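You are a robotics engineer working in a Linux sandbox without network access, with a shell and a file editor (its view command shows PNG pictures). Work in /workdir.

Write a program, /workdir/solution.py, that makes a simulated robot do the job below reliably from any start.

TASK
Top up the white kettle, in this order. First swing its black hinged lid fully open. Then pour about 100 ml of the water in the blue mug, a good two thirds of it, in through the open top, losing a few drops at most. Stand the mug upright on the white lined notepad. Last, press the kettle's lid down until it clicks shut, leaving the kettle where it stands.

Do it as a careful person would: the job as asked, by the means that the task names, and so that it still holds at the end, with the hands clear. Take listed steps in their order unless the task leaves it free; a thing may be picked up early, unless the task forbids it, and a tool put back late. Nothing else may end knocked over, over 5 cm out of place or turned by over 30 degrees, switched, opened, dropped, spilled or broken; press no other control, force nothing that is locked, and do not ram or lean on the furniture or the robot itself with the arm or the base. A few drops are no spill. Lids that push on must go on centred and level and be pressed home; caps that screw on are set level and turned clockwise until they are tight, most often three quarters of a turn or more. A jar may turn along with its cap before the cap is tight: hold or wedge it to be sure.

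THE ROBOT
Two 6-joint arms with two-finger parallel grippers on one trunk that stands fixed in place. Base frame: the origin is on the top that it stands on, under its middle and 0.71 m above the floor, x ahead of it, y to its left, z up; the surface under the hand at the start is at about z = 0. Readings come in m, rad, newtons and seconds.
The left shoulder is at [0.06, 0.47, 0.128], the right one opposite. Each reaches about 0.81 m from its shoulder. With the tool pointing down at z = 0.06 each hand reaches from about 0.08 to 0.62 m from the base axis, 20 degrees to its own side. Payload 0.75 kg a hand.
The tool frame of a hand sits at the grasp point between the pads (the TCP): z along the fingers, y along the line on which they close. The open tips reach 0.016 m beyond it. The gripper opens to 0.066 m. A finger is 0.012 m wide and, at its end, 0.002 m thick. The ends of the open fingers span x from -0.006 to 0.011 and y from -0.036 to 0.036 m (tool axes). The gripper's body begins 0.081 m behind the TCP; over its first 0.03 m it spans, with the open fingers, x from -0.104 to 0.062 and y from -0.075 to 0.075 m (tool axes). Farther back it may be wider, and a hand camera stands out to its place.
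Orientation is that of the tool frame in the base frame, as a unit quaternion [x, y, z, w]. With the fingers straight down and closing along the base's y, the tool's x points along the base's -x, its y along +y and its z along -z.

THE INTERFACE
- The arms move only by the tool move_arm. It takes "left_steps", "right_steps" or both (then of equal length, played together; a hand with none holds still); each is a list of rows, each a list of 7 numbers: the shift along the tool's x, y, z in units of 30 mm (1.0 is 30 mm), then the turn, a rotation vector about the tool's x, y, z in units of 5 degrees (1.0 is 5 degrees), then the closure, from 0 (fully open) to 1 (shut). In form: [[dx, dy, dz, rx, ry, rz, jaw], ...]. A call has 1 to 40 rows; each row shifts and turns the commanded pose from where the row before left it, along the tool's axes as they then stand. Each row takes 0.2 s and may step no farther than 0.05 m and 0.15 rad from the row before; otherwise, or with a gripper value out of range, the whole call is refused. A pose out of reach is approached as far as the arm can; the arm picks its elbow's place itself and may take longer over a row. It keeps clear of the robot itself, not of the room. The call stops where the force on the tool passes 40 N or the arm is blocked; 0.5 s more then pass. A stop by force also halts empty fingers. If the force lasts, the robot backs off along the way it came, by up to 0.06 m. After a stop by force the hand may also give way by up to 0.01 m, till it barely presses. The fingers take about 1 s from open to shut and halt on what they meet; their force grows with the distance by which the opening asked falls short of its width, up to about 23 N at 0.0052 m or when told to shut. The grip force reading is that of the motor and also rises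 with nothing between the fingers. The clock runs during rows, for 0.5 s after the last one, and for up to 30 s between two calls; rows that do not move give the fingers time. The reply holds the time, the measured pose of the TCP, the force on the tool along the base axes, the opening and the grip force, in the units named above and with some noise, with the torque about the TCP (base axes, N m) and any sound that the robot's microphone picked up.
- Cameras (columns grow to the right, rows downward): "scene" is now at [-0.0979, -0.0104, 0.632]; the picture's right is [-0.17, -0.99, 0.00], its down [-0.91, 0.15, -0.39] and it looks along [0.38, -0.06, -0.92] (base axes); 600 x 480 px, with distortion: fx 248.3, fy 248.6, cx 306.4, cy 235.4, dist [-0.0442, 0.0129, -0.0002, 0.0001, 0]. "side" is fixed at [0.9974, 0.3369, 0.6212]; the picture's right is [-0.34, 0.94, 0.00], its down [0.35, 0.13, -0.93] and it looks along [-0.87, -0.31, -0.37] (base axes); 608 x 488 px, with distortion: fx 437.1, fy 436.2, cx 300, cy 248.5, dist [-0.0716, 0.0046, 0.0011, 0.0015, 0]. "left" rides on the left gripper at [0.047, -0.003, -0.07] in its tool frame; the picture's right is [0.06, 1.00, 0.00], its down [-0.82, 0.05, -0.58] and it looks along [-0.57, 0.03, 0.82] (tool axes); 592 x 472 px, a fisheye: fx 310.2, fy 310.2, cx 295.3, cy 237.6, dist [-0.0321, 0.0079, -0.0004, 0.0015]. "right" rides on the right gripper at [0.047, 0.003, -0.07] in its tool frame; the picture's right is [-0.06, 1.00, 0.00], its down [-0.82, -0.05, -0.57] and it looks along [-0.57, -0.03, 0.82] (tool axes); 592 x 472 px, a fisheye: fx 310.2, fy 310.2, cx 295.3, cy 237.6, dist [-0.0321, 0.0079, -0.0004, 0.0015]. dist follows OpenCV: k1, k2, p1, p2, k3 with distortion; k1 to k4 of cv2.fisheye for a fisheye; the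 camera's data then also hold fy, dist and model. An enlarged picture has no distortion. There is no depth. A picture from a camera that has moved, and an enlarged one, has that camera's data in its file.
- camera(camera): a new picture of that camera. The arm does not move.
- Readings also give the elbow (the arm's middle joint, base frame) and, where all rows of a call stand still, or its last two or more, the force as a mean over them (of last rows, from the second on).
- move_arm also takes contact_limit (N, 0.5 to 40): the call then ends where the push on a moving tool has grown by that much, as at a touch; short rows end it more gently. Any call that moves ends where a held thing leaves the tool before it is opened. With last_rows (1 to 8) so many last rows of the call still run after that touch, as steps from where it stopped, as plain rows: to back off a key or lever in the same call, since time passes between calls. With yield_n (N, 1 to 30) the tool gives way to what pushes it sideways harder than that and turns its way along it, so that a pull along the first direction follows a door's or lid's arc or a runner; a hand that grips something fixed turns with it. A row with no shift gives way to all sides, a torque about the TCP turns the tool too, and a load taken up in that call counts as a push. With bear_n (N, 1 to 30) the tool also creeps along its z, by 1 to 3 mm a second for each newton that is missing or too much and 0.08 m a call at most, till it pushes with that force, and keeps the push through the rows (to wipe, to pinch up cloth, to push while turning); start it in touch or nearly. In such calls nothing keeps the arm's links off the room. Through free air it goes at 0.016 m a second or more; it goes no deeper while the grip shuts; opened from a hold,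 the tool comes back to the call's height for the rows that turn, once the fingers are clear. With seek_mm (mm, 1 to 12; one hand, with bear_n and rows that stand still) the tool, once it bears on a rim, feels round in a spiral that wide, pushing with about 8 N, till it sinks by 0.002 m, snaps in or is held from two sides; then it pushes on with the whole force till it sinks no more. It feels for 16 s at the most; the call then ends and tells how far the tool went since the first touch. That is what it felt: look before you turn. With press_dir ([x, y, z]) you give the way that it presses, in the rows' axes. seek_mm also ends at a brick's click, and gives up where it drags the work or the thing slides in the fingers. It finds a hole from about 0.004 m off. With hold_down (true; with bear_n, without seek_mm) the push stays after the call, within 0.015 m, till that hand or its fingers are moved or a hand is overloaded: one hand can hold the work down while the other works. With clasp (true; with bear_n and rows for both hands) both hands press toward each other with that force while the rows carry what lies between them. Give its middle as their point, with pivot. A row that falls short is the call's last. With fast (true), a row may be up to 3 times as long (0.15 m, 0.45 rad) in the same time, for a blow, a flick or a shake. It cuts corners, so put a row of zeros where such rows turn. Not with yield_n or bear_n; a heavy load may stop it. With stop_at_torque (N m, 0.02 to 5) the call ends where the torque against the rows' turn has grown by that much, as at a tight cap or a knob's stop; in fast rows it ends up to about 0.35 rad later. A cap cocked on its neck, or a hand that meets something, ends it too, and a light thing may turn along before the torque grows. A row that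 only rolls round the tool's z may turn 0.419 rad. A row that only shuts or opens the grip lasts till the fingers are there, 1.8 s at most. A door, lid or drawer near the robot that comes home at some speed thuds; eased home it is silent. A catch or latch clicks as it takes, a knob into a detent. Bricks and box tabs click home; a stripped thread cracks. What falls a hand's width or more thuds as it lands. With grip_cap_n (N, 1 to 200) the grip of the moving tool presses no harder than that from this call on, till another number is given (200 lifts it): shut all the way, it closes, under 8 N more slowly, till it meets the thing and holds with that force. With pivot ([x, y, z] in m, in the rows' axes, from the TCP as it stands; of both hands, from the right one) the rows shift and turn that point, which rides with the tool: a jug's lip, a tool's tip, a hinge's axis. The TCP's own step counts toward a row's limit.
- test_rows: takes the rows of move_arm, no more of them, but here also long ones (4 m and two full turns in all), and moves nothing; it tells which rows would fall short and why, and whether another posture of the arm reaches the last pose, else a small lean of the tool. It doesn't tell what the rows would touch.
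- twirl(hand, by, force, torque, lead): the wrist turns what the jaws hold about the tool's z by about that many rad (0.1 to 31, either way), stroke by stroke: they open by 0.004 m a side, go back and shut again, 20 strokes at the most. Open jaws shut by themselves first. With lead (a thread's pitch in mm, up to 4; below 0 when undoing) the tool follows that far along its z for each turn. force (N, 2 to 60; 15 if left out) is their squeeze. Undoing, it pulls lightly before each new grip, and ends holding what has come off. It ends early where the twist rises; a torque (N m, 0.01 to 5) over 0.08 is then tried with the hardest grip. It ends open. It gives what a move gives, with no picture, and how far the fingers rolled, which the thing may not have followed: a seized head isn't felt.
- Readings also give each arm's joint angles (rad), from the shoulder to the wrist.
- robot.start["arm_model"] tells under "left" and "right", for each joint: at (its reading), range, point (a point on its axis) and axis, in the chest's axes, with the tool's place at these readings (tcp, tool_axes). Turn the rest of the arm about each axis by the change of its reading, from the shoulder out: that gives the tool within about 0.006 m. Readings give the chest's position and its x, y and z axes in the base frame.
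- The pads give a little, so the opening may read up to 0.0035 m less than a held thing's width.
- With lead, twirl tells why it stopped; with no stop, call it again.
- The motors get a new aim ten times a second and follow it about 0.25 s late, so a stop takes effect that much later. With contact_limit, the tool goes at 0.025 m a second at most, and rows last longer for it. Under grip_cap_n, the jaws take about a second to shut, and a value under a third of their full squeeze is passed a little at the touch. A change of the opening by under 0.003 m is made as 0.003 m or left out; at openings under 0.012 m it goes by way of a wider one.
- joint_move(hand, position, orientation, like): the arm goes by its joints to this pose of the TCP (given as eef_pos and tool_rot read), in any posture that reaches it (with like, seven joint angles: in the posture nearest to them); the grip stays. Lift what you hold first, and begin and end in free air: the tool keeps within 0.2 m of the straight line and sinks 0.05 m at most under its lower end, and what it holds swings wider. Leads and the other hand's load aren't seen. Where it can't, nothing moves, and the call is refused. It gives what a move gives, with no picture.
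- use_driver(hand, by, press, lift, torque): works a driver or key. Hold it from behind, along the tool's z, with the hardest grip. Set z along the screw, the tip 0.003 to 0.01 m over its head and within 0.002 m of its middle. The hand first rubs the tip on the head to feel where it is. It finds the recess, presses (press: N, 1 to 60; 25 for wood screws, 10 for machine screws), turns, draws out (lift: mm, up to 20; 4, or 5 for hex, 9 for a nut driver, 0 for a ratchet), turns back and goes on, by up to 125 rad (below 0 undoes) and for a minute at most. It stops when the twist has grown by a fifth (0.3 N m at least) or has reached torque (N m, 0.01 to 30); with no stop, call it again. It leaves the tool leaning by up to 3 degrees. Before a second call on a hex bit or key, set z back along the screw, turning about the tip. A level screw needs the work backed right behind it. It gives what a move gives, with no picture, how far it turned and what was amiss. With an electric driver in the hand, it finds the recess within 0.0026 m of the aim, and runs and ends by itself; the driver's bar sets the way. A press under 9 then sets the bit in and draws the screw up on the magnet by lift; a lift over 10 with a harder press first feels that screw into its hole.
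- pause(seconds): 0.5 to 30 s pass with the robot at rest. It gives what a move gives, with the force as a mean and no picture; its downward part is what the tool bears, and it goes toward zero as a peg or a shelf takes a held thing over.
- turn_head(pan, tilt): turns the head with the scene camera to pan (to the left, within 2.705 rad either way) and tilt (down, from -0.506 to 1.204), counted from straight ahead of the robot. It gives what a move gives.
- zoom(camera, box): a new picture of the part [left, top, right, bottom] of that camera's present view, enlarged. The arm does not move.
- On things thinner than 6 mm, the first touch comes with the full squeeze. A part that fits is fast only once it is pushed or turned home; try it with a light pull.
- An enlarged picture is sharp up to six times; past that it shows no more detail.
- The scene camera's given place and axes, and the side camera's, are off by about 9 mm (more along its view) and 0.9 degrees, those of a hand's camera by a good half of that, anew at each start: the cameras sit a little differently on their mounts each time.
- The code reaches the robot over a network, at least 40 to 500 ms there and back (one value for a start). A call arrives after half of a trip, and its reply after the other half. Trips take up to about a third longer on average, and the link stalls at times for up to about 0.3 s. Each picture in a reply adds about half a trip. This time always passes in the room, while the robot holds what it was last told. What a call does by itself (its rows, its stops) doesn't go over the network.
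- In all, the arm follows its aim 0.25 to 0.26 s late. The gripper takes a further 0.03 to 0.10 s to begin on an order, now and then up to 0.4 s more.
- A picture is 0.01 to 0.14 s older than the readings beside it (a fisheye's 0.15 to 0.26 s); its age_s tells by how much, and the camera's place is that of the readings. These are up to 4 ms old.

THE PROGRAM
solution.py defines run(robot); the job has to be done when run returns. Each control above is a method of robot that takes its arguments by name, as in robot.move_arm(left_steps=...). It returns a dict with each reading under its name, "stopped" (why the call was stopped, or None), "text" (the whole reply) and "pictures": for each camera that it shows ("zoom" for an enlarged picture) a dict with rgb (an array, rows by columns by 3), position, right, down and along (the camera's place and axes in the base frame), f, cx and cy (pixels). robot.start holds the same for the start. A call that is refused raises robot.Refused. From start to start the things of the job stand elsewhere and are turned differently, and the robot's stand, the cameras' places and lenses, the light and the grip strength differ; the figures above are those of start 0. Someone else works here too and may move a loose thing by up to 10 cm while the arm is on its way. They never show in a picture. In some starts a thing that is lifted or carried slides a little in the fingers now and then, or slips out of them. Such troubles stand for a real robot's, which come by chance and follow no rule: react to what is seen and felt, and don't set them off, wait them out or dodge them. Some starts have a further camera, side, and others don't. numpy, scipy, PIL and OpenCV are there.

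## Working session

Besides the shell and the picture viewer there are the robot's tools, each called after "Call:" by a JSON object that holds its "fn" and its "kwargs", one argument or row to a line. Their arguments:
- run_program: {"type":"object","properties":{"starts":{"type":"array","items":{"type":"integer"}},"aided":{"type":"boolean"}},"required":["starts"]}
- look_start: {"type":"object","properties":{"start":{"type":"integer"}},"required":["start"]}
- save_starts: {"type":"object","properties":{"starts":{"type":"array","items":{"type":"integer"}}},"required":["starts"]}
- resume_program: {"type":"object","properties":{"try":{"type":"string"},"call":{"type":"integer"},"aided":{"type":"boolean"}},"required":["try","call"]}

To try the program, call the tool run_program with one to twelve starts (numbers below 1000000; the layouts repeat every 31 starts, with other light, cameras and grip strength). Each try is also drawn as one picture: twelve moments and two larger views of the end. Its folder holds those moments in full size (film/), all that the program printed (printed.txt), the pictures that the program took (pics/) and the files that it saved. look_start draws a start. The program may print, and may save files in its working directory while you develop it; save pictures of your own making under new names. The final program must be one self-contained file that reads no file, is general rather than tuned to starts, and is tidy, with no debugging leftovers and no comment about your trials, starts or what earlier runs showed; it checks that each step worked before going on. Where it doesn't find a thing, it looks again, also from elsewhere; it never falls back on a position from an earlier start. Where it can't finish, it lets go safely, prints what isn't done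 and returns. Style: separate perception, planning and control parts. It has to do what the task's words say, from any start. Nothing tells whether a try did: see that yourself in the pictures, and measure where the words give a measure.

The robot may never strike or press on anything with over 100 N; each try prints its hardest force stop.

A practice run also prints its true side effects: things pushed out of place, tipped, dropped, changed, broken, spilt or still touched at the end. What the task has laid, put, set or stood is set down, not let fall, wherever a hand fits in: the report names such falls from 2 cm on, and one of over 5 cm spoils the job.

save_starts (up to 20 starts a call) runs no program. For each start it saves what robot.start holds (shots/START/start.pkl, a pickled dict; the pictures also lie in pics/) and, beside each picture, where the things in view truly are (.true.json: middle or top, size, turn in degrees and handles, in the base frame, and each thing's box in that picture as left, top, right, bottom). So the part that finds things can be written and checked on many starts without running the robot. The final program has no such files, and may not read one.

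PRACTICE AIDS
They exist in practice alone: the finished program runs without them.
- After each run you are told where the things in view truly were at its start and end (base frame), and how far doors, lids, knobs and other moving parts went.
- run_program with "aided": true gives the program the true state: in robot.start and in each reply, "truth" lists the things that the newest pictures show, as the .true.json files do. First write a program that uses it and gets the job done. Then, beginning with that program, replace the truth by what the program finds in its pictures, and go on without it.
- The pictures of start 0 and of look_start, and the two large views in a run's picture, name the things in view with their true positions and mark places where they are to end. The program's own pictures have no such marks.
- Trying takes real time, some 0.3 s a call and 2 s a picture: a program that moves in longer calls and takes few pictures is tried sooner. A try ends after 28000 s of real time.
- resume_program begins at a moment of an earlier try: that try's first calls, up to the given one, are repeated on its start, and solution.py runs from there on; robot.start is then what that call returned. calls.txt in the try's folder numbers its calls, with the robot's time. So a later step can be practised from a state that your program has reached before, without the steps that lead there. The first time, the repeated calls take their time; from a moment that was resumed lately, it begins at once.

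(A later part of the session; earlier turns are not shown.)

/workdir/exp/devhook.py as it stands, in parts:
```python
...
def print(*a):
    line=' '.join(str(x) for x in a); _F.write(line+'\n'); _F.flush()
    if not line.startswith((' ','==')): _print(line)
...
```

Call:
{"fn": "run_program", "kwargs": {
  "starts": [100,102,103,104,105,106,107,108,109,110]
}}

```text
start 100: the program ran to its end; ended at 238 s after 126 calls; force stops 0; side effects: none; picture: runs/025_start100/film.png
truly, at the start (base frame, m): kettle lid middle [0.277, 0.0, 0.199], turned to -0.0 degrees (shut 0.0, open 82.0); mug middle [0.032, -0.201, 0.048], turned 47.0 degrees; kettle middle [0.286, 0.027, 0.098], turned 72.0 degrees; scribble pad middle [0.273, -0.331, 0.005], turned 158.0 degrees; thick black marker middle [0.332, 0.503, 0.008], turned -97.0 degrees; long double marker cap middle [0.302, 0.483, 0.006], turned 81.0 degrees; broad pen nib middle [0.276, 0.466, 0.004], turned to 0.0 degrees (shut 0.0, open 2.0); grey twin-tip pen middle [0.337, 0.456, 0.004], turned -100.0 degrees; peach gel pen middle [0.346, 0.465, 0.005], turned -99.0 degrees; black sign pen middle [0.357, 0.439, 0.005], turned -99.0 degrees; black double marker middle [0.367, 0.472, 0.005], turned -99.0 degrees; black brush pen middle [0.373, 0.484, 0.005], turned -98.0 degrees; olive gel pen middle [0.333, 0.529, 0.004], turned -94.0 degrees; wooden pen tray middle [0.285, -0.55, 0.012], turned 0.0 degrees; frosted gel pen middle [0.3, 0.381, 0.004], turned -97.0 degrees; grey rollerball pen middle [0.334, 0.565, 0.005], turned -92.0 degrees
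truly, at the end (base frame, m): kettle lid middle [0.276, 0.001, 0.199], turned to -0.0 degrees (shut 0.0, open 82.0); mug middle [0.263, -0.342, 0.058], turned -136.0 degrees; kettle middle [0.285, 0.028, 0.098], turned 72.0 degrees; scribble pad middle [0.273, -0.331, 0.005], turned 158.0 degrees; thick black marker middle [0.332, 0.503, 0.008], turned -97.0 degrees; long double marker cap middle [0.302, 0.483, 0.006], turned 81.0 degrees; grey twin-tip pen middle [0.337, 0.456, 0.004], turned -100.0 degrees; peach gel pen middle [0.346, 0.465, 0.005], turned -99.0 degrees; black double marker middle [0.367, 0.472, 0.005], turned -99.0 degrees; black sign pen middle [0.357, 0.439, 0.005], turned -99.0 degrees; olive gel pen middle [0.333, 0.529, 0.004], turned -94.0 degrees; black brush pen middle [0.373, 0.484, 0.005], turned -98.0 degrees; wooden pen tray middle [0.285, -0.55, 0.012], turned 0.0 degrees; grey rollerball pen middle [0.334, 0.565, 0.005], turned -92.0 degrees; frosted gel pen middle [0.3, 0.381, 0.004], turned -97.0 degrees; aqua click pen middle [0.399, 0.506, 0.005], turned -104.0 degrees
truly, parts that move: kettle lid turns from 0 (shut) to 82 (open) degrees: -0 at the start, -0 to 82 on the way, -0 at the end; broad pen nib turns from 0 (shut) to 2 (open) degrees: 0 at the start, 0 to 0 on the way, 0 at the end; kettle switch turns from 0 (shut) to 14 (open) degrees: -0 at the start, -0 to -0 on the way, 0 at the end; right table drawer slides from 0 (shut) to 280 (open) mm: 0 at the start, 0 to 0 on the way, 0 at the end
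pour_water: the mug has slid too far in the fingers
poured about 101 of 136 ml
Done.

start 102: the program ran to its end; ended at 264 s after 146 calls; force stops 0; side effects: none; picture: runs/025_start102/film.png
truly, at the start (base frame, m): kettle lid middle [0.445, 0.039, 0.199], turned to -0.0 degrees (shut 0.0, open 82.0); mug middle [0.107, -0.168, 0.048], turned 157.0 degrees; kettle middle [0.453, 0.012, 0.098], turned -72.0 degrees; scribble pad middle [0.329, -0.28, 0.005], turned 42.0 degrees; thick black marker middle [0.332, 0.503, 0.008], turned -97.0 degrees; long double marker cap middle [0.302, 0.483, 0.006], turned 81.0 degrees; broad pen nib middle [0.276, 0.466, 0.004], turned to 0.0 degrees (shut 0.0, open 2.0); grey twin-tip pen middle [0.337, 0.456, 0.004], turned -100.0 degrees; peach gel pen middle [0.346, 0.465, 0.005], turned -99.0 degrees; black double marker middle [0.367, 0.472, 0.005], turned -99.0 degrees; black sign pen middle [0.357, 0.439, 0.005], turned -99.0 degrees; olive gel pen middle [0.333, 0.529, 0.004], turned -94.0 degrees; black brush pen middle [0.373, 0.484, 0.005], turned -98.0 degrees; wooden pen tray middle [0.285, -0.55, 0.012], turned 0.0 degrees; grey rollerball pen middle [0.334, 0.565, 0.005], turned -92.0 degrees; frosted gel pen middle [0.3, 0.381, 0.004], turned -97.0 degrees
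truly, at the end (base frame, m): kettle lid middle [0.445, 0.038, 0.199], turned to -0.0 degrees (shut 0.0, open 82.0); mug middle [0.343, -0.286, 0.058], turned -41.0 degrees; kettle middle [0.452, 0.011, 0.098], turned -73.0 degrees; scribble pad middle [0.329, -0.28, 0.005], turned 42.0 degrees; long double marker cap middle [0.302, 0.483, 0.006], turned 81.0 degrees; broad pen nib middle [0.276, 0.466, 0.004], turned to 0.0 degrees (shut 0.0, open 2.0); thick black marker middle [0.332, 0.503, 0.008], turned -97.0 degrees; wooden pen tray middle [0.285, -0.55, 0.012], turned 0.0 degrees; grey twin-tip pen middle [0.337, 0.456, 0.004], turned -100.0 degrees; peach gel pen middle [0.346, 0.465, 0.005], turned -99.0 degrees; black sign pen middle [0.357, 0.439, 0.005], turned -99.0 degrees; black double marker middle [0.367, 0.472, 0.005], turned -99.0 degrees; frosted gel pen middle [0.3, 0.381, 0.004], turned -97.0 degrees; black brush pen middle [0.373, 0.484, 0.005], turned -98.0 degrees; olive gel pen middle [0.333, 0.529, 0.004], turned -94.0 degrees; white gel pen middle [0.286, 0.356, 0.004], turned -90.0 degrees
truly, parts that move: kettle lid turns from 0 (shut) to 82 (open) degrees: -0 at the start, -0 to 82 on the way, -0 at the end; broad pen nib turns from 0 (shut) to 2 (open) degrees: 0 at the start, 0 to 0 on the way, 0 at the end; kettle switch turns from 0 (shut) to 14 (open) degrees: -0 at the start, -0 to -0 on the way, 0 at the end; right table drawer slides from 0 (shut) to 280 (open) mm: 0 at the start, 0 to 0 on the way, 0 at the end
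poured about 100 of 136 ml
Done.

start 103: the program ran to its end; ended at 188 s after 94 calls; force stops 0; side effects: none; picture: runs/025_start103/film.png
truly, at the start (base frame, m): kettle lid middle [0.222, -0.122, 0.199], turned to -0.0 degrees (shut 0.0, open 82.0); mug middle [0.049, -0.269, 0.048], turned 109.0 degrees; kettle middle [0.223, -0.15, 0.098], turned -86.0 degrees; scribble pad middle [0.349, -0.432, 0.005], turned -91.0 degrees; grey rollerball pen middle [0.334, 0.465, 0.005], turned -92.0 degrees; thick black marker middle [0.332, 0.403, 0.008], turned -97.0 degrees; olive gel pen middle [0.333, 0.429, 0.004], turned -94.0 degrees; pen holder middle [0.477, 0.475, 0.051], turned -84.0 degrees; long double marker cap middle [0.302, 0.383, 0.006], turned 81.0 degrees; black brush pen middle [0.373, 0.384, 0.005], turned -98.0 degrees; broad pen nib middle [0.276, 0.366, 0.004], turned to 0.0 degrees (shut 0.0, open 2.0); black double marker middle [0.367, 0.372, 0.005], turned -99.0 degrees; peach gel pen middle [0.346, 0.365, 0.005], turned -99.0 degrees; aqua click pen middle [0.399, 0.406, 0.005], turned -104.0 degrees; grey twin-tip pen middle [0.337, 0.356, 0.004], turned -100.0 degrees; black sign pen middle [0.357, 0.339, 0.005], turned -99.0 degrees
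truly, at the end (base frame, m): kettle lid middle [0.222, -0.123, 0.199], turned to -0.0 degrees (shut 0.0, open 82.0); mug middle [0.366, -0.423, 0.058], turned 41.0 degrees; kettle middle [0.224, -0.151, 0.098], turned -85.0 degrees; scribble pad middle [0.349, -0.432, 0.005], turned -91.0 degrees; grey rollerball pen middle [0.334, 0.465, 0.005], turned -92.0 degrees; thick black marker middle [0.332, 0.403, 0.008], turned -97.0 degrees; olive gel pen middle [0.333, 0.429, 0.004], turned -94.0 degrees; pen holder middle [0.477, 0.475, 0.051], turned -84.0 degrees; long double marker cap middle [0.302, 0.383, 0.006], turned 81.0 degrees; black brush pen middle [0.373, 0.384, 0.005], turned -98.0 degrees; broad pen nib middle [0.276, 0.366, 0.004], turned to 0.0 degrees (shut 0.0, open 2.0); black double marker middle [0.367, 0.372, 0.005], turned -99.0 degrees; peach gel pen middle [0.346, 0.365, 0.005], turned -99.0 degrees; aqua click pen middle [0.399, 0.406, 0.005], turned -104.0 degrees; grey twin-tip pen middle [0.337, 0.356, 0.004], turned -100.0 degrees; black sign pen middle [0.357, 0.339, 0.005], turned -99.0 degrees
truly, parts that move: kettle lid turns from 0 (shut) to 82 (open) degrees: -0 at the start, -0 to 82 on the way, -0 at the end; broad pen nib turns from 0 (shut) to 2 (open) degrees: 0 at the start, 0 to 0 on the way, 0 at the end; kettle switch turns from 0 (shut) to 14 (open) degrees: -0 at the start, -0 to -0 on the way, 0 at the end
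poured about 109 of 134 ml
Done.

start 104: the program ran to its end; ended at 191 s after 98 calls; force stops 0; side effects: none; picture: runs/025_start104/film.png
truly, at the start (base frame, m): kettle lid middle [0.257, -0.018, 0.199], turned to -0.0 degrees (shut 0.0, open 82.0); mug middle [0.085, -0.209, 0.048], turned -66.0 degrees; kettle middle [0.25, 0.009, 0.098], turned 107.0 degrees; scribble pad middle [0.333, -0.326, 0.005], turned 131.0 degrees; long double marker cap middle [0.302, 0.483, 0.006], turned 81.0 degrees; thick black marker middle [0.332, 0.503, 0.008], turned -97.0 degrees; broad pen nib middle [0.276, 0.466, 0.004], turned to 0.0 degrees (shut 0.0, open 2.0); grey twin-tip pen middle [0.337, 0.456, 0.004], turned -100.0 degrees; peach gel pen middle [0.346, 0.465, 0.005], turned -99.0 degrees; black sign pen middle [0.357, 0.439, 0.005], turned -99.0 degrees; black double marker middle [0.367, 0.472, 0.005], turned -99.0 degrees; black brush pen middle [0.373, 0.484, 0.005], turned -98.0 degrees; olive gel pen middle [0.333, 0.529, 0.004], turned -94.0 degrees; frosted gel pen middle [0.3, 0.381, 0.004], turned -97.0 degrees; grey rollerball pen middle [0.334, 0.565, 0.005], turned -92.0 degrees; aqua click pen middle [0.399, 0.506, 0.005], turned -104.0 degrees
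truly, at the end (base frame, m): kettle lid middle [0.258, -0.018, 0.199], turned to -0.0 degrees (shut 0.0, open 82.0); mug middle [0.328, -0.339, 0.058], turned -99.0 degrees; kettle middle [0.25, 0.009, 0.098], turned 107.0 degrees; scribble pad middle [0.333, -0.326, 0.005], turned 131.0 degrees; thick black marker middle [0.332, 0.503, 0.008], turned -97.0 degrees; long double marker cap middle [0.302, 0.483, 0.006], turned 81.0 degrees; broad pen nib middle [0.276, 0.466, 0.004], turned to 0.0 degrees (shut 0.0, open 2.0); grey twin-tip pen middle [0.337, 0.456, 0.004], turned -100.0 degrees; peach gel pen middle [0.346, 0.465, 0.005], turned -99.0 degrees; black double marker middle [0.367, 0.472, 0.005], turned -99.0 degrees; black sign pen middle [0.357, 0.439, 0.005], turned -99.0 degrees; olive gel pen middle [0.333, 0.529, 0.004], turned -94.0 degrees; black brush pen middle [0.373, 0.484, 0.005], turned -98.0 degrees; grey rollerball pen middle [0.334, 0.565, 0.005], turned -92.0 degrees; aqua click pen middle [0.399, 0.506, 0.005], turned -104.0 degrees; frosted gel pen middle [0.3, 0.381, 0.004], turned -97.0 degrees
truly, parts that move: kettle lid turns from 0 (shut) to 82 (open) degrees: -0 at the start, -0 to 82 on the way, -0 at the end; broad pen nib turns from 0 (shut) to 2 (open) degrees: 0 at the start, 0 to 0 on the way, 0 at the end; kettle switch turns from 0 (shut) to 14 (open) degrees: -0 at the start, -0 to -0 on the way, 0 at the end; right table drawer slides from 0 (shut) to 280 (open) mm: 0 at the start, 0 to 0 on the way, 0 at the end
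poured about 102 of 137 ml
Done.

start 105: the program ran to its end; ended at 189 s after 95 calls; force stops 0; side effects: none; picture: runs/025_start105/film.png
truly, at the start (base frame, m): kettle lid middle [0.223, -0.018, 0.199], turned to -0.0 degrees (shut 0.0, open 82.0); mug middle [0.115, -0.199, 0.048], turned -51.0 degrees; kettle middle [0.251, -0.013, 0.098], turned 11.0 degrees; scribble pad middle [0.496, -0.368, 0.005], turned 2.0 degrees; thick black marker middle [0.332, 0.503, 0.008], turned -97.0 degrees; long double marker cap middle [0.302, 0.483, 0.006], turned 81.0 degrees; broad pen nib middle [0.276, 0.466, 0.004], turned to 0.0 degrees (shut 0.0, open 2.0); grey twin-tip pen middle [0.337, 0.456, 0.004], turned -100.0 degrees; peach gel pen middle [0.346, 0.465, 0.005], turned -99.0 degrees; black sign pen middle [0.357, 0.439, 0.005], turned -99.0 degrees; black double marker middle [0.367, 0.472, 0.005], turned -99.0 degrees; black brush pen middle [0.373, 0.484, 0.005], turned -98.0 degrees; olive gel pen middle [0.333, 0.529, 0.004], turned -94.0 degrees; wooden pen tray middle [0.285, -0.55, 0.012], turned 0.0 degrees; frosted gel pen middle [0.3, 0.381, 0.004], turned -97.0 degrees; grey rollerball pen middle [0.334, 0.565, 0.005], turned -92.0 degrees
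truly, at the end (base frame, m): kettle lid middle [0.223, -0.018, 0.199], turned to -0.0 degrees (shut 0.0, open 82.0); mug middle [0.489, -0.355, 0.058], turned 140.0 degrees; kettle middle [0.251, -0.013, 0.098], turned 11.0 degrees; scribble pad middle [0.496, -0.368, 0.005], turned 2.0 degrees; thick black marker middle [0.332, 0.503, 0.008], turned -97.0 degrees; long double marker cap middle [0.302, 0.483, 0.006], turned 81.0 degrees; broad pen nib middle [0.276, 0.466, 0.004], turned to 0.0 degrees (shut 0.0, open 2.0); grey twin-tip pen middle [0.337, 0.456, 0.004], turned -100.0 degrees; peach gel pen middle [0.346, 0.465, 0.005], turned -99.0 degrees; black sign pen middle [0.357, 0.439, 0.005], turned -99.0 degrees; black double marker middle [0.367, 0.472, 0.005], turned -99.0 degrees; black brush pen middle [0.373, 0.484, 0.005], turned -98.0 degrees; wooden pen tray middle [0.285, -0.55, 0.012], turned 0.0 degrees; olive gel pen middle [0.333, 0.529, 0.004], turned -94.0 degrees; frosted gel pen middle [0.3, 0.381, 0.004], turned -97.0 degrees; aqua click pen middle [0.399, 0.506, 0.005], turned -104.0 degrees
truly, parts that move: kettle lid turns from 0 (shut) to 82 (open) degrees: -0 at the start, -0 to 82 on the way, -0 at the end; broad pen nib turns from 0 (shut) to 2 (open) degrees: 0 at the start, 0 to 0 on the way, 0 at the end; kettle switch turns from 0 (shut) to 14 (open) degrees: -0 at the start, -0 to -0 on the way, 0 at the end; right table drawer slides from 0 (shut) to 280 (open) mm: 0 at the start, 0 to 0 on the way, 0 at the end
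poured about 100 of 139 ml
Done.

start 106: the program ran to its end; ended at 187 s after 92 calls; force stops 0; side effects: none; picture: runs/025_start106/film.png
truly, at the start (base frame, m): kettle lid middle [0.28, 0.019, 0.199], turned to -0.0 degrees (shut 0.0, open 82.0); mug middle [0.082, -0.212, 0.048], turned -138.0 degrees; kettle middle [0.308, 0.011, 0.098], turned -14.0 degrees; scribble pad middle [0.285, -0.224, 0.005], turned -89.0 degrees; grey twin marker middle [0.324, 0.426, 0.011], turned -88.0 degrees; wooden pen tray middle [0.285, -0.45, 0.012], turned 0.0 degrees; short grey twin marker cap middle [0.26, 0.424, 0.011], turned 92.0 degrees; frosted gel pen middle [0.3, 0.481, 0.004], turned -97.0 degrees; blue gel pen middle [0.29, 0.414, 0.009], turned -89.0 degrees; white gel pen middle [0.286, 0.456, 0.004], turned -90.0 degrees; long grey twin marker cap middle [0.363, 0.427, 0.012], turned -88.0 degrees; black charcoal pencil middle [0.308, 0.441, 0.004], turned -88.0 degrees; red twin marker middle [0.323, 0.432, 0.005], turned -88.0 degrees; white gel pen cap middle [0.34, 0.456, 0.004], turned -90.0 degrees; blue gel pen cap middle [0.35, 0.416, 0.009], turned -89.0 degrees; red gel pen middle [0.293, 0.42, 0.004], turned -88.0 degrees
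truly, at the end (base frame, m): kettle lid middle [0.281, 0.018, 0.199], turned to -0.0 degrees (shut 0.0, open 82.0); mug middle [0.28, -0.208, 0.058], turned 119.0 degrees; kettle middle [0.308, 0.01, 0.098], turned -14.0 degrees; scribble pad middle [0.285, -0.224, 0.005], turned -89.0 degrees; grey twin marker middle [0.324, 0.426, 0.011], turned -88.0 degrees; wooden pen tray middle [0.285, -0.45, 0.012], turned 0.0 degrees; short grey twin marker cap middle [0.26, 0.424, 0.011], turned 92.0 degrees; frosted gel pen middle [0.3, 0.481, 0.004], turned -97.0 degrees; blue gel pen middle [0.29, 0.414, 0.009], turned -89.0 degrees; white gel pen middle [0.286, 0.456, 0.004], turned -90.0 degrees; long grey twin marker cap middle [0.363, 0.427, 0.012], turned -88.0 degrees; black charcoal pencil middle [0.308, 0.441, 0.004], turned -88.0 degrees; red twin marker middle [0.323, 0.432, 0.005], turned -88.0 degrees; white gel pen cap middle [0.34, 0.456, 0.004], turned -90.0 degrees; blue gel pen cap middle [0.35, 0.416, 0.009], turned -89.0 degrees; red gel pen middle [0.293, 0.42, 0.004], turned -88.0 degrees
truly, parts that move: kettle lid turns from 0 (shut) to 82 (open) degrees: -0 at the start, -0 to 81.8 on the way, -0 at the end; kettle switch turns from 0 (shut) to 14 (open) degrees: -0 at the start, -0 to -0 on the way, 0 at the end; right table drawer slides from 0 (shut) to 280 (open) mm: 0 at the start, 0 to 0 on the way, 0 at the end
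poured about 102 of 135 ml
Done.

start 107: the program ran to its end; ended at 297 s after 150 calls; force stops 0; side effects: none; picture: runs/025_start107/film.png
truly, at the start (base frame, m): kettle lid middle [0.392, 0.072, 0.199], turned to -0.0 degrees (shut 0.0, open 82.0); mug middle [0.032, -0.156, 0.048], turned 92.0 degrees; kettle middle [0.365, 0.065, 0.098], turned -164.0 degrees; scribble pad middle [0.243, -0.255, 0.005], turned -72.0 degrees; grey twin marker middle [0.324, 0.426, 0.011], turned -88.0 degrees; wooden pen tray middle [0.285, -0.45, 0.012], turned 0.0 degrees; short grey twin marker cap middle [0.26, 0.424, 0.011], turned 92.0 degrees; frosted gel pen middle [0.3, 0.481, 0.004], turned -97.0 degrees; blue gel pen middle [0.29, 0.414, 0.009], turned -89.0 degrees; white gel pen middle [0.286, 0.456, 0.004], turned -90.0 degrees; long grey twin marker cap middle [0.363, 0.427, 0.012], turned -88.0 degrees; black charcoal pencil middle [0.308, 0.441, 0.004], turned -88.0 degrees; red twin marker middle [0.323, 0.432, 0.005], turned -88.0 degrees; white gel pen cap middle [0.34, 0.456, 0.004], turned -90.0 degrees; blue gel pen cap middle [0.35, 0.416, 0.009], turned -89.0 degrees; red gel pen middle [0.293, 0.42, 0.004], turned -88.0 degrees
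truly, at the end (base frame, m): kettle lid middle [0.391, 0.072, 0.199], turned to -0.0 degrees (shut 0.0, open 82.0); mug middle [0.252, -0.267, 0.058], turned -100.0 degrees; kettle middle [0.364, 0.065, 0.098], turned -165.0 degrees; scribble pad middle [0.243, -0.255, 0.005], turned -72.0 degrees; grey twin marker middle [0.324, 0.426, 0.011], turned -88.0 degrees; short grey twin marker cap middle [0.26, 0.424, 0.011], turned 92.0 degrees; blue gel pen middle [0.29, 0.414, 0.009], turned -89.0 degrees; frosted gel pen middle [0.3, 0.481, 0.004], turned -97.0 degrees; white gel pen middle [0.286, 0.456, 0.004], turned -90.0 degrees; black charcoal pencil middle [0.308, 0.441, 0.004], turned -88.0 degrees; long grey twin marker cap middle [0.363, 0.427, 0.012], turned -88.0 degrees; red twin marker middle [0.323, 0.432, 0.005], turned -88.0 degrees; wooden pen tray middle [0.285, -0.45, 0.012], turned 0.0 degrees; blue gel pen cap middle [0.35, 0.416, 0.009], turned -89.0 degrees; red gel pen middle [0.293, 0.42, 0.004], turned -88.0 degrees; short red twin marker cap middle [0.258, 0.43, 0.004], turned 92.0 degrees
truly, parts that move: kettle lid turns from 0 (shut) to 82 (open) degrees: -0 at the start, -0 to 82 on the way, -0 at the end; kettle switch turns from 0 (shut) to 14 (open) degrees: -0 at the start, -0 to -0 on the way, 0 at the end; right table drawer slides from 0 (shut) to 280 (open) mm: 0 at the start, 0 to 0 on the way, 0 at the end
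poured about 105 of 138 ml
Done.

start 108: the program ran to its end; ended at 229 s after 122 calls; force stops 0; side effects: none; picture: runs/025_start108/film.png
truly, at the start (base frame, m): kettle lid middle [0.38, 0.08, 0.199], turned to -0.0 degrees (shut 0.0, open 82.0); mug middle [0.144, 0.015, 0.048], turned 96.0 degrees; kettle middle [0.407, 0.07, 0.098], turned -20.0 degrees; scribble pad middle [0.39, -0.256, 0.005], turned -1.0 degrees; grey twin marker middle [0.324, 0.426, 0.011], turned -88.0 degrees; wooden pen tray middle [0.285, -0.45, 0.012], turned 0.0 degrees; short grey twin marker cap middle [0.26, 0.424, 0.011], turned 92.0 degrees; frosted gel pen middle [0.3, 0.481, 0.004], turned -97.0 degrees; blue gel pen middle [0.29, 0.414, 0.009], turned -89.0 degrees; white gel pen middle [0.286, 0.456, 0.004], turned -90.0 degrees; long grey twin marker cap middle [0.363, 0.427, 0.012], turned -88.0 degrees; black charcoal pencil middle [0.308, 0.441, 0.004], turned -88.0 degrees; red twin marker middle [0.323, 0.432, 0.005], turned -88.0 degrees; white gel pen cap middle [0.34, 0.456, 0.004], turned -90.0 degrees; blue gel pen cap middle [0.35, 0.416, 0.009], turned -89.0 degrees; red gel pen middle [0.293, 0.42, 0.004], turned -88.0 degrees
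truly, at the end (base frame, m): kettle lid middle [0.379, 0.079, 0.199], turned to -0.0 degrees (shut 0.0, open 82.0); mug middle [0.389, -0.241, 0.058], turned 119.0 degrees; kettle middle [0.406, 0.069, 0.098], turned -19.0 degrees; scribble pad middle [0.39, -0.256, 0.005], turned -1.0 degrees; wooden pen tray middle [0.285, -0.45, 0.012], turned 0.0 degrees; grey twin marker middle [0.324, 0.426, 0.011], turned -88.0 degrees; short grey twin marker cap middle [0.26, 0.424, 0.011], turned 92.0 degrees; blue gel pen middle [0.29, 0.414, 0.009], turned -89.0 degrees; frosted gel pen middle [0.3, 0.481, 0.004], turned -97.0 degrees; white gel pen middle [0.286, 0.456, 0.004], turned -90.0 degrees; black charcoal pencil middle [0.308, 0.441, 0.004], turned -88.0 degrees; long grey twin marker cap middle [0.363, 0.427, 0.012], turned -88.0 degrees; red twin marker middle [0.323, 0.432, 0.005], turned -88.0 degrees; white gel pen cap middle [0.34, 0.456, 0.004], turned -90.0 degrees; blue gel pen cap middle [0.35, 0.416, 0.009], turned -89.0 degrees; red gel pen middle [0.293, 0.42, 0.004], turned -88.0 degrees
truly, parts that move: kettle lid turns from 0 (shut) to 82 (open) degrees: -0 at the start, -0 to 82 on the way, -0 at the end; kettle switch turns from 0 (shut) to 14 (open) degrees: -0 at the start, -0 to -0 on the way, 0 at the end; right table drawer slides from 0 (shut) to 280 (open) mm: 0 at the start, 0 to 0 on the way, 0 at the end
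poured about 100 of 138 ml
Done.

start 109: the program ran to its end; ended at 277 s after 148 calls; force stops 0; side effects: none; picture: runs/025_start109/film.png
truly, at the start (base frame, m): kettle lid middle [0.256, 0.123, 0.199], turned to -0.0 degrees (shut 0.0, open 82.0); mug middle [0.026, -0.14, 0.048], turned 64.0 degrees; kettle middle [0.238, 0.102, 0.098], turned -130.0 degrees; scribble pad middle [0.33, -0.198, 0.005], turned 134.0 degrees; grey twin marker middle [0.324, 0.426, 0.011], turned -88.0 degrees; wooden pen tray middle [0.285, -0.45, 0.012], turned 0.0 degrees; short grey twin marker cap middle [0.26, 0.424, 0.011], turned 92.0 degrees; blue gel pen middle [0.29, 0.414, 0.009], turned -89.0 degrees; frosted gel pen middle [0.3, 0.481, 0.004], turned -97.0 degrees; white gel pen middle [0.286, 0.456, 0.004], turned -90.0 degrees; long grey twin marker cap middle [0.363, 0.427, 0.012], turned -88.0 degrees; black charcoal pencil middle [0.308, 0.441, 0.004], turned -88.0 degrees; red twin marker middle [0.323, 0.432, 0.005], turned -88.0 degrees; white gel pen cap middle [0.34, 0.456, 0.004], turned -90.0 degrees; blue gel pen cap middle [0.35, 0.416, 0.009], turned -89.0 degrees; red gel pen middle [0.293, 0.42, 0.004], turned -88.0 degrees
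truly, at the end (base frame, m): kettle lid middle [0.257, 0.124, 0.199], turned to -0.0 degrees (shut 0.0, open 82.0); mug middle [0.324, -0.191, 0.058], turned 160.0 degrees; kettle middle [0.239, 0.103, 0.098], turned -130.0 degrees; scribble pad middle [0.33, -0.198, 0.005], turned 134.0 degrees; grey twin marker middle [0.324, 0.426, 0.011], turned -88.0 degrees; short grey twin marker cap middle [0.26, 0.424, 0.011], turned 92.0 degrees; frosted gel pen middle [0.3, 0.481, 0.004], turned -97.0 degrees; blue gel pen middle [0.29, 0.414, 0.009], turned -89.0 degrees; white gel pen middle [0.286, 0.456, 0.004], turned -90.0 degrees; black charcoal pencil middle [0.308, 0.441, 0.004], turned -88.0 degrees; long grey twin marker cap middle [0.363, 0.427, 0.012], turned -88.0 degrees; red twin marker middle [0.323, 0.432, 0.005], turned -88.0 degrees; white gel pen cap middle [0.34, 0.456, 0.004], turned -90.0 degrees; blue gel pen cap middle [0.35, 0.416, 0.009], turned -89.0 degrees; red gel pen middle [0.293, 0.42, 0.004], turned -88.0 degrees; wooden pen tray middle [0.285, -0.45, 0.012], turned 0.0 degrees
truly, parts that move: kettle lid turns from 0 (shut) to 82 (open) degrees: -0 at the start, -0 to 82 on the way, -0 at the end; kettle switch turns from 0 (shut) to 14 (open) degrees: -0 at the start, -0 to -0 on the way, 0 at the end; right table drawer slides from 0 (shut) to 280 (open) mm: 0 at the start, 0 to 0 on the way, 0 at the end
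poured about 97 of 136 ml
Done.

start 110: the program ran to its end; ended at 239 s after 98 calls; force stops 0; side effects: none; picture: runs/025_start110/film.png
truly, at the start (base frame, m): kettle lid middle [0.179, 0.111, 0.199], turned to -0.0 degrees (shut 0.0, open 82.0); mug middle [0.008, -0.211, 0.048], turned -153.0 degrees; kettle middle [0.207, 0.116, 0.098], turned 10.0 degrees; scribble pad middle [0.202, -0.246, 0.005], turned -172.0 degrees; grey twin marker middle [0.324, 0.426, 0.011], turned -88.0 degrees; wooden pen tray middle [0.285, -0.45, 0.012], turned 0.0 degrees; short grey twin marker cap middle [0.26, 0.424, 0.011], turned 92.0 degrees; blue gel pen middle [0.29, 0.414, 0.009], turned -89.0 degrees; frosted gel pen middle [0.3, 0.481, 0.004], turned -97.0 degrees; white gel pen middle [0.286, 0.456, 0.004], turned -90.0 degrees; long grey twin marker cap middle [0.363, 0.427, 0.012], turned -88.0 degrees; black charcoal pencil middle [0.308, 0.441, 0.004], turned -88.0 degrees; red twin marker middle [0.323, 0.432, 0.005], turned -88.0 degrees; white gel pen cap middle [0.34, 0.456, 0.004], turned -90.0 degrees; blue gel pen cap middle [0.35, 0.416, 0.009], turned -89.0 degrees; red gel pen middle [0.293, 0.42, 0.004], turned -88.0 degrees
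truly, at the end (base frame, m): kettle lid middle [0.178, 0.111, 0.199], turned to -0.0 degrees (shut 0.0, open 82.0); mug middle [0.21, -0.225, 0.058], turned 117.0 degrees; kettle middle [0.206, 0.116, 0.098], turned 10.0 degrees; scribble pad middle [0.202, -0.246, 0.005], turned -172.0 degrees; grey twin marker middle [0.324, 0.426, 0.011], turned -88.0 degrees; short grey twin marker cap middle [0.26, 0.424, 0.011], turned 92.0 degrees; long grey twin marker cap middle [0.363, 0.427, 0.012], turned -88.0 degrees; frosted gel pen middle [0.3, 0.481, 0.004], turned -97.0 degrees; blue gel pen middle [0.29, 0.414, 0.009], turned -89.0 degrees; white gel pen middle [0.286, 0.456, 0.004], turned -90.0 degrees; black charcoal pencil middle [0.308, 0.441, 0.004], turned -88.0 degrees; red twin marker middle [0.323, 0.432, 0.005], turned -88.0 degrees; white gel pen cap middle [0.34, 0.456, 0.004], turned -90.0 degrees; blue gel pen cap middle [0.35, 0.416, 0.009], turned -89.0 degrees; red gel pen middle [0.293, 0.42, 0.004], turned -88.0 degrees; wooden pen tray middle [0.285, -0.45, 0.012], turned 0.0 degrees
truly, parts that move: kettle lid turns from 0 (shut) to 82 (open) degrees: -0 at the start, -0 to 82 on the way, -0 at the end; kettle switch turns from 0 (shut) to 14 (open) degrees: -0 at the start, -0 to -0 on the way, 0 at the end; right table drawer slides from 0 (shut) to 280 (open) mm: 0 at the start, 0 to 0 on the way, 0 at the end
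poured about 103 of 137 ml
Done.
```

View /workdir/runs/025_start100/film.png

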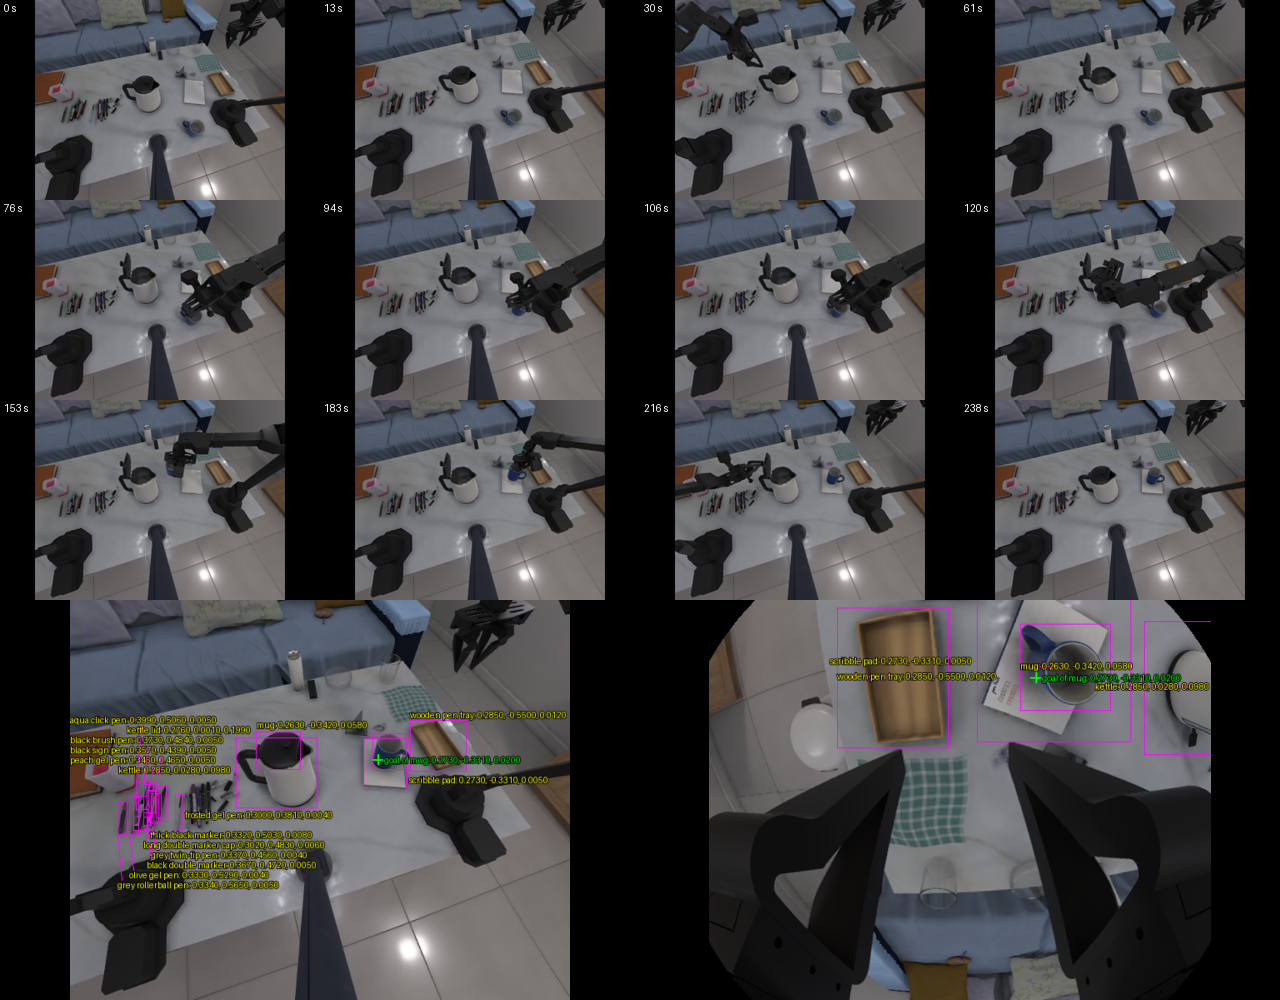

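View /workdir/runs/025_start103/film.png

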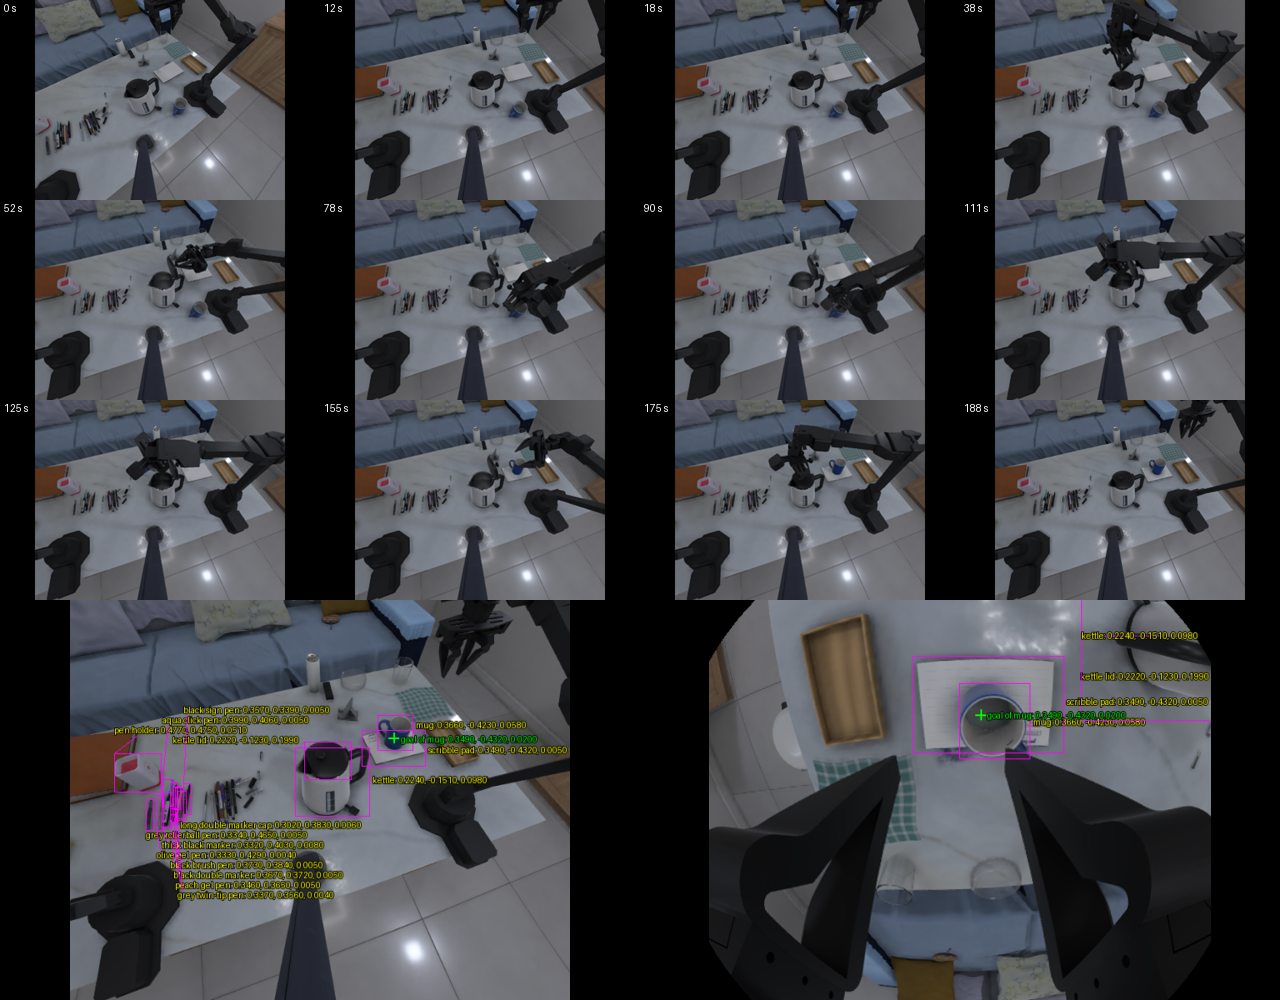

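```bash
cd /workdir && ls runs/025_start100 runs/025_start100/film && ls runs/025_start100/pics | wc -l && cat runs/025_start100/calls.txt | cut -c1-170 | sed -n 35,90p
```

```text
runs/025_start100:
calls.txt
film
film.png
pics
printed.txt
solution.py

runs/025_start100/film:
00_0s.png
01_13s.png
02_30s.png
03_61s.png
04_76s.png
05_94s.png
06_106s.png
07_120s.png
08_153s.png
09_183s.png
10_216s.png
11_238s.png
118
35 76.3 s camera
36 80.4 s move_arm
37 80.5 s camera
38 82.3 s move_arm
39 82.4 s camera
40 84.7 s move_arm
41 85.7 s move_arm
42 87.5 s move_arm
43 87.6 s camera
44 88.2 s camera
45 91.2 s move_arm
46 91.3 s camera
47 93.6 s move_arm
48 93.7 s camera
49 95.6 s move_arm
50 97.2 s move_arm
51 98.4 s move_arm
52 99.4 s move_arm
53 100.6 s move_arm
54 102.0 s move_arm
55 103.6 s move_arm
56 106.2 s move_arm
57 106.3 s camera
58 106.7 s zoom
59 107.2 s zoom
60 107.6 s zoom
61 107.8 s camera
62 118.9 s move_arm
63 119.0 s camera
64 119.6 s camera
65 125.7 s move_arm
66 125.8 s camera
67 132.6 s move_arm
68 132.7 s camera
69 134.6 s move_arm
70 134.6 s camera
71 136.9 s move_arm
72 137.9 s move_arm
73 139.7 s move_arm
74 139.8 s camera
75 140.4 s camera
76 143.5 s move_arm
77 143.6 s camera
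78 152.7 s move_arm
79 156.9 s move_arm
80 156.9 s zoom
81 157.7 s camera
82 160.9 s move_arm
83 164.8 s move_arm
84 167.4 s move_arm
85 167.5 s camera
86 171.6 s move_arm
87 173.0 s move_arm
88 174.2 s move_arm
89 176.2 s move_arm
90 183.0 s move_arm
```

```bash
cd /workdir && ls runs/025_start100/pics | tr '\n' ' ' | cut -c1-1500; python - <<'E'
import glob,cv2,numpy as np
fs=[f for f in sorted(glob.glob('runs/025_start100/pics/*_right.png'))]
print([f.split('/')[-1] for f in fs])
ims=[]
for s in (102,104,105,106,107,108,109,110):
    f=sorted(glob.glob(f'runs/025_start{s}/film/*.png'))[-1]; im=cv2.imread(f)[60:340,170:560]; im=cv2.resize(im,None,fx=1,fy=1)
    cv2.putText(im,str(s),(5,20),0,0.7,(0,255,255),2); ims.append(im)
cv2.imwrite('view/ends.png',np.vstack([np.hstack(ims[:4]),np.hstack(ims[4:])]))
E
```

```text
000_left.json 000_left.png 000_right.json 000_right.png 000_scene.json 000_scene.png 000_side.json 000_side.png 002_scene.json 002_scene.png 003_zoom.json 003_zoom.png 006_scene.json 006_scene.png 007_zoom.json 007_zoom.png 009_scene.json 009_scene.png 010_zoom.json 010_zoom.png 011_scene.json 011_scene.png 013_left.json 013_left.png 016_left.json 016_left.png 018_left.json 018_left.png 020_left.json 020_left.png 030_left.json 030_left.png 031_zoom.json 031_zoom.png 036_right.json 036_right.png 038_right.json 038_right.png 039_scene.json 039_scene.png 042_right.json 042_right.png 044_right.json 044_right.png 047_right.json 047_right.png 052_right.json 052_right.png 053_right.json 053_right.png 055_right.json 055_right.png 058_right.json 058_right.png 069_right.json 069_right.png 070_zoom.json 070_zoom.png 071_zoom.json 071_zoom.png 072_zoom.json 072_zoom.png 073_scene.json 073_scene.png 076_right.json 076_right.png 077_scene.json 077_scene.png 079_right.json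 079_right.png 082_right.json 082_right.png 084_right.json 084_right.png 089_right.json 089_right.png 090_right.json 090_right.png 092_right.json 092_right.png 096_zoom.json 096_zoom.png 097_right.json 097_right.png 102_right.json 102_right.png 110_right.json 110_right.png 111_zoom.json 111_zoom.png 113_right.json 113_right.png 114_zoom.json 114_zoom.png 124_right.json 124_right.png 125_right.json 125_right.png 129_left.json 129_left.png 131_left.json 131_left.png 141_left.json 141_left.png 142_zoom.json 142_zoom.png 144_z
['000_right.png', '036_right.png', '038_right.png', '042_right.png', '044_right.png', '047_right.png', '052_right.png', '053_right.png', '055_right.png', '058_right.png', '069_right.png', '076_right.png', '079_right.png', '082_right.png', '084_right.png', '089_right.png', '090_right.png', '092_right.png', '097_right.png', '102_right.png', '110_right.png', '113_right.png', '124_right.png', '125_right.png']
```

View /workdir/view/ends.png

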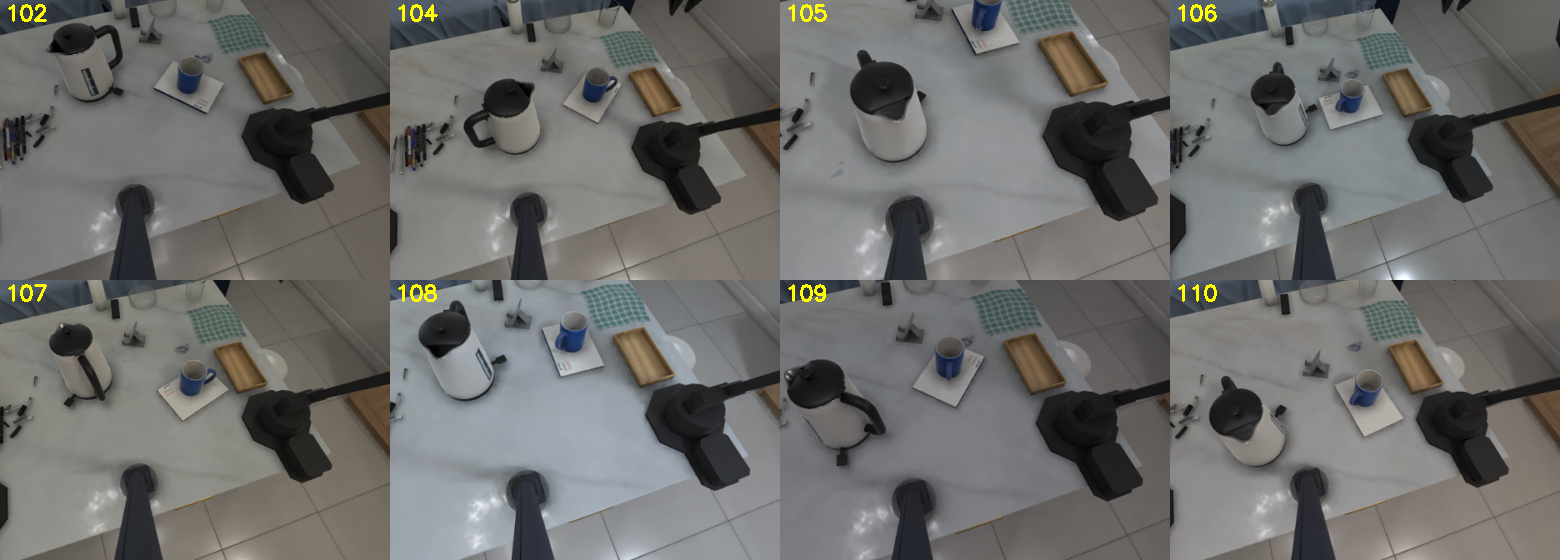

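```bash
cd /workdir && python - <<'E'
import glob,cv2,numpy as np
fs=sorted(glob.glob('runs/025_start105/film/*.png'))
top=[cv2.putText(cv2.resize(cv2.imread(f)[140:290,180:360],(500,400),interpolation=cv2.INTER_CUBIC),'105 '+f.split('/')[-1],(5,20),0,0.7,(0,255,255),2) for f in (fs[1],fs[2],fs[-1])]
bot=[cv2.putText(cv2.resize(cv2.imread(f'runs/025_start100/pics/{n:03d}_right.png'),(500,400)),f'100 pic {n}',(5,20),0,0.7,(0,255,255),2) for n in (53,55,58)]
cv2.imwrite('view/t.png',np.vstack([np.hstack(top),np.hstack(bot)]))
E
```

```text
(no output)
```

View /workdir/view/t.png

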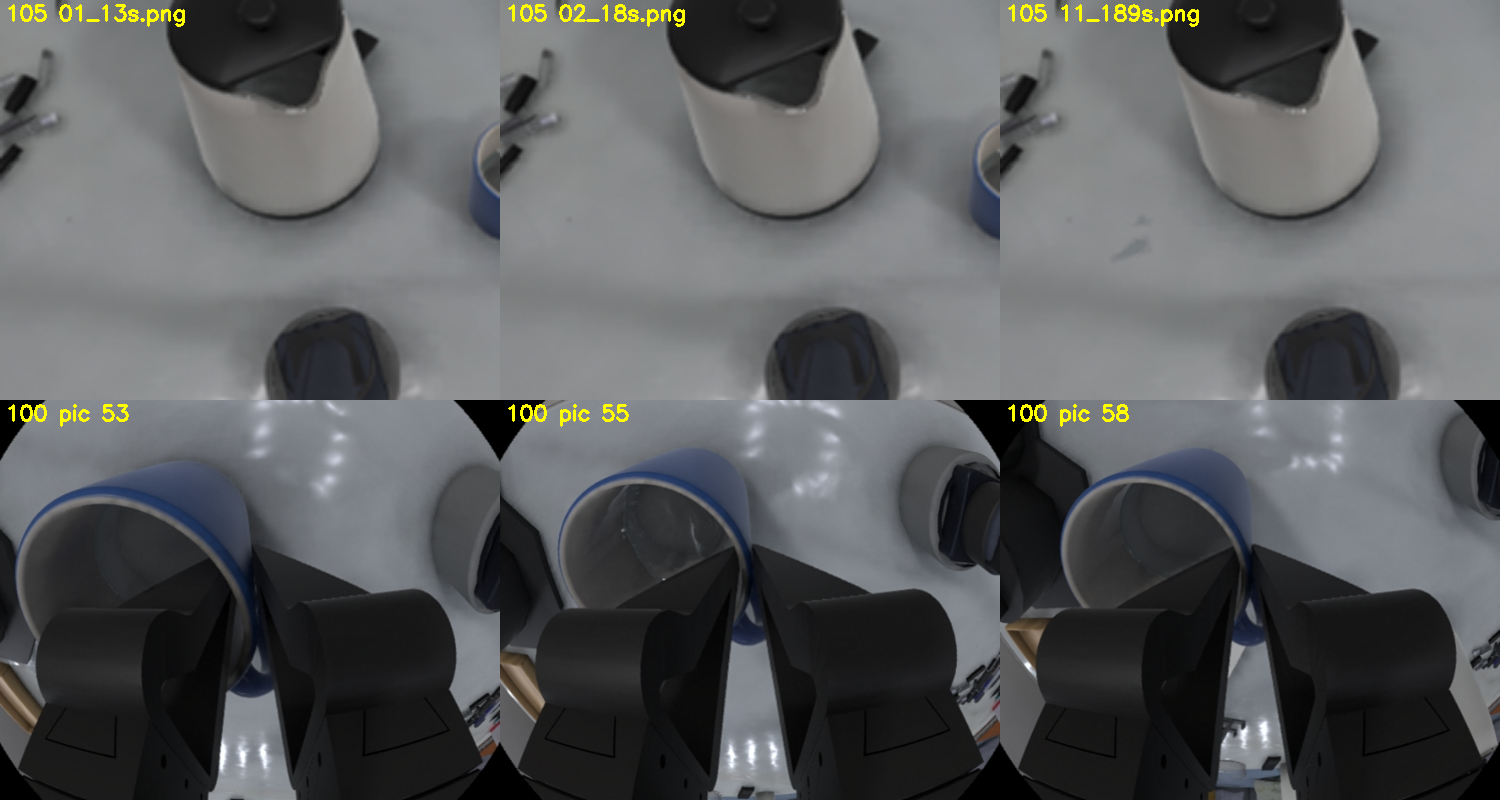

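```bash
cd /workdir && ls runs/025_start105/pics/*.png | xargs -n1 basename | tr '\n' ' '; ls runs/025_start105/film; sed -n 40,75p runs/025_start105/calls.txt | tr '\n' ';'; python - <<'E'
import glob,cv2,numpy as np
fs=sorted(glob.glob('runs/025_start105/film/*.png'))[4:12]
ims=[cv2.putText(cv2.resize(cv2.imread(f)[60:300,160:430],(400,356),interpolation=cv2.INTER_CUBIC),f.split('/')[-1],(5,20),0,0.7,(0,255,255),2) for f in fs]
cv2.imwrite('view/t.png',np.vstack([np.hstack(ims[:4]),np.hstack(ims[4:])]))
E
```

```text
000_left.png 000_right.png 000_scene.png 000_side.png 002_scene.png 003_zoom.png 006_scene.png 007_zoom.png 010_scene.png 011_zoom.png 012_scene.png 014_left.png 017_left.png 019_left.png 021_left.png 030_left.png 031_zoom.png 037_right.png 039_right.png 040_scene.png 042_right.png 045_right.png 047_right.png 052_right.png 053_right.png 056_right.png 059_zoom.png 060_right.png 065_right.png 074_right.png 075_zoom.png 078_right.png 079_zoom.png 088_right.png 089_right.png 093_left.png 096_left.png 098_left.png 107_left.png 108_zoom.png 111_zoom.png 112_zoom.png 113_zoom.png 114_scene.png 115_zoom.png 116_zoom.png 00_0s.png
01_13s.png
02_18s.png
03_35s.png
04_51s.png
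05_69s.png
06_84s.png
07_106s.png
08_126s.png
09_152s.png
10_177s.png
11_189s.png
40 83.7 s move_arm;41 85.5 s move_arm;42 85.7 s camera;43 86.3 s camera;44 89.4 s move_arm;45 89.6 s camera;46 98.2 s move_arm;47 98.3 s zoom;48 98.8 s camera;49 102.8 s move_arm;50 106.2 s move_arm;51 108.8 s move_arm;52 109.0 s camera;53 112.9 s move_arm;54 114.4 s move_arm;55 115.4 s move_arm;56 117.1 s move_arm;57 126.3 s move_arm;58 132.5 s move_arm;59 132.7 s camera;60 133.4 s zoom;61 134.7 s move_arm;62 134.8 s camera;63 135.5 s zoom;64 137.4 s move_arm;65 139.0 s move_arm;66 140.3 s move_arm;67 141.5 s move_arm;68 143.0 s move_arm;69 144.6 s move_arm;70 147.5 s move_arm;71 147.6 s camera;72 148.3 s camera;73 151.8 s move_arm;74 155.8 s move_arm;75 155.9 s camera;
```

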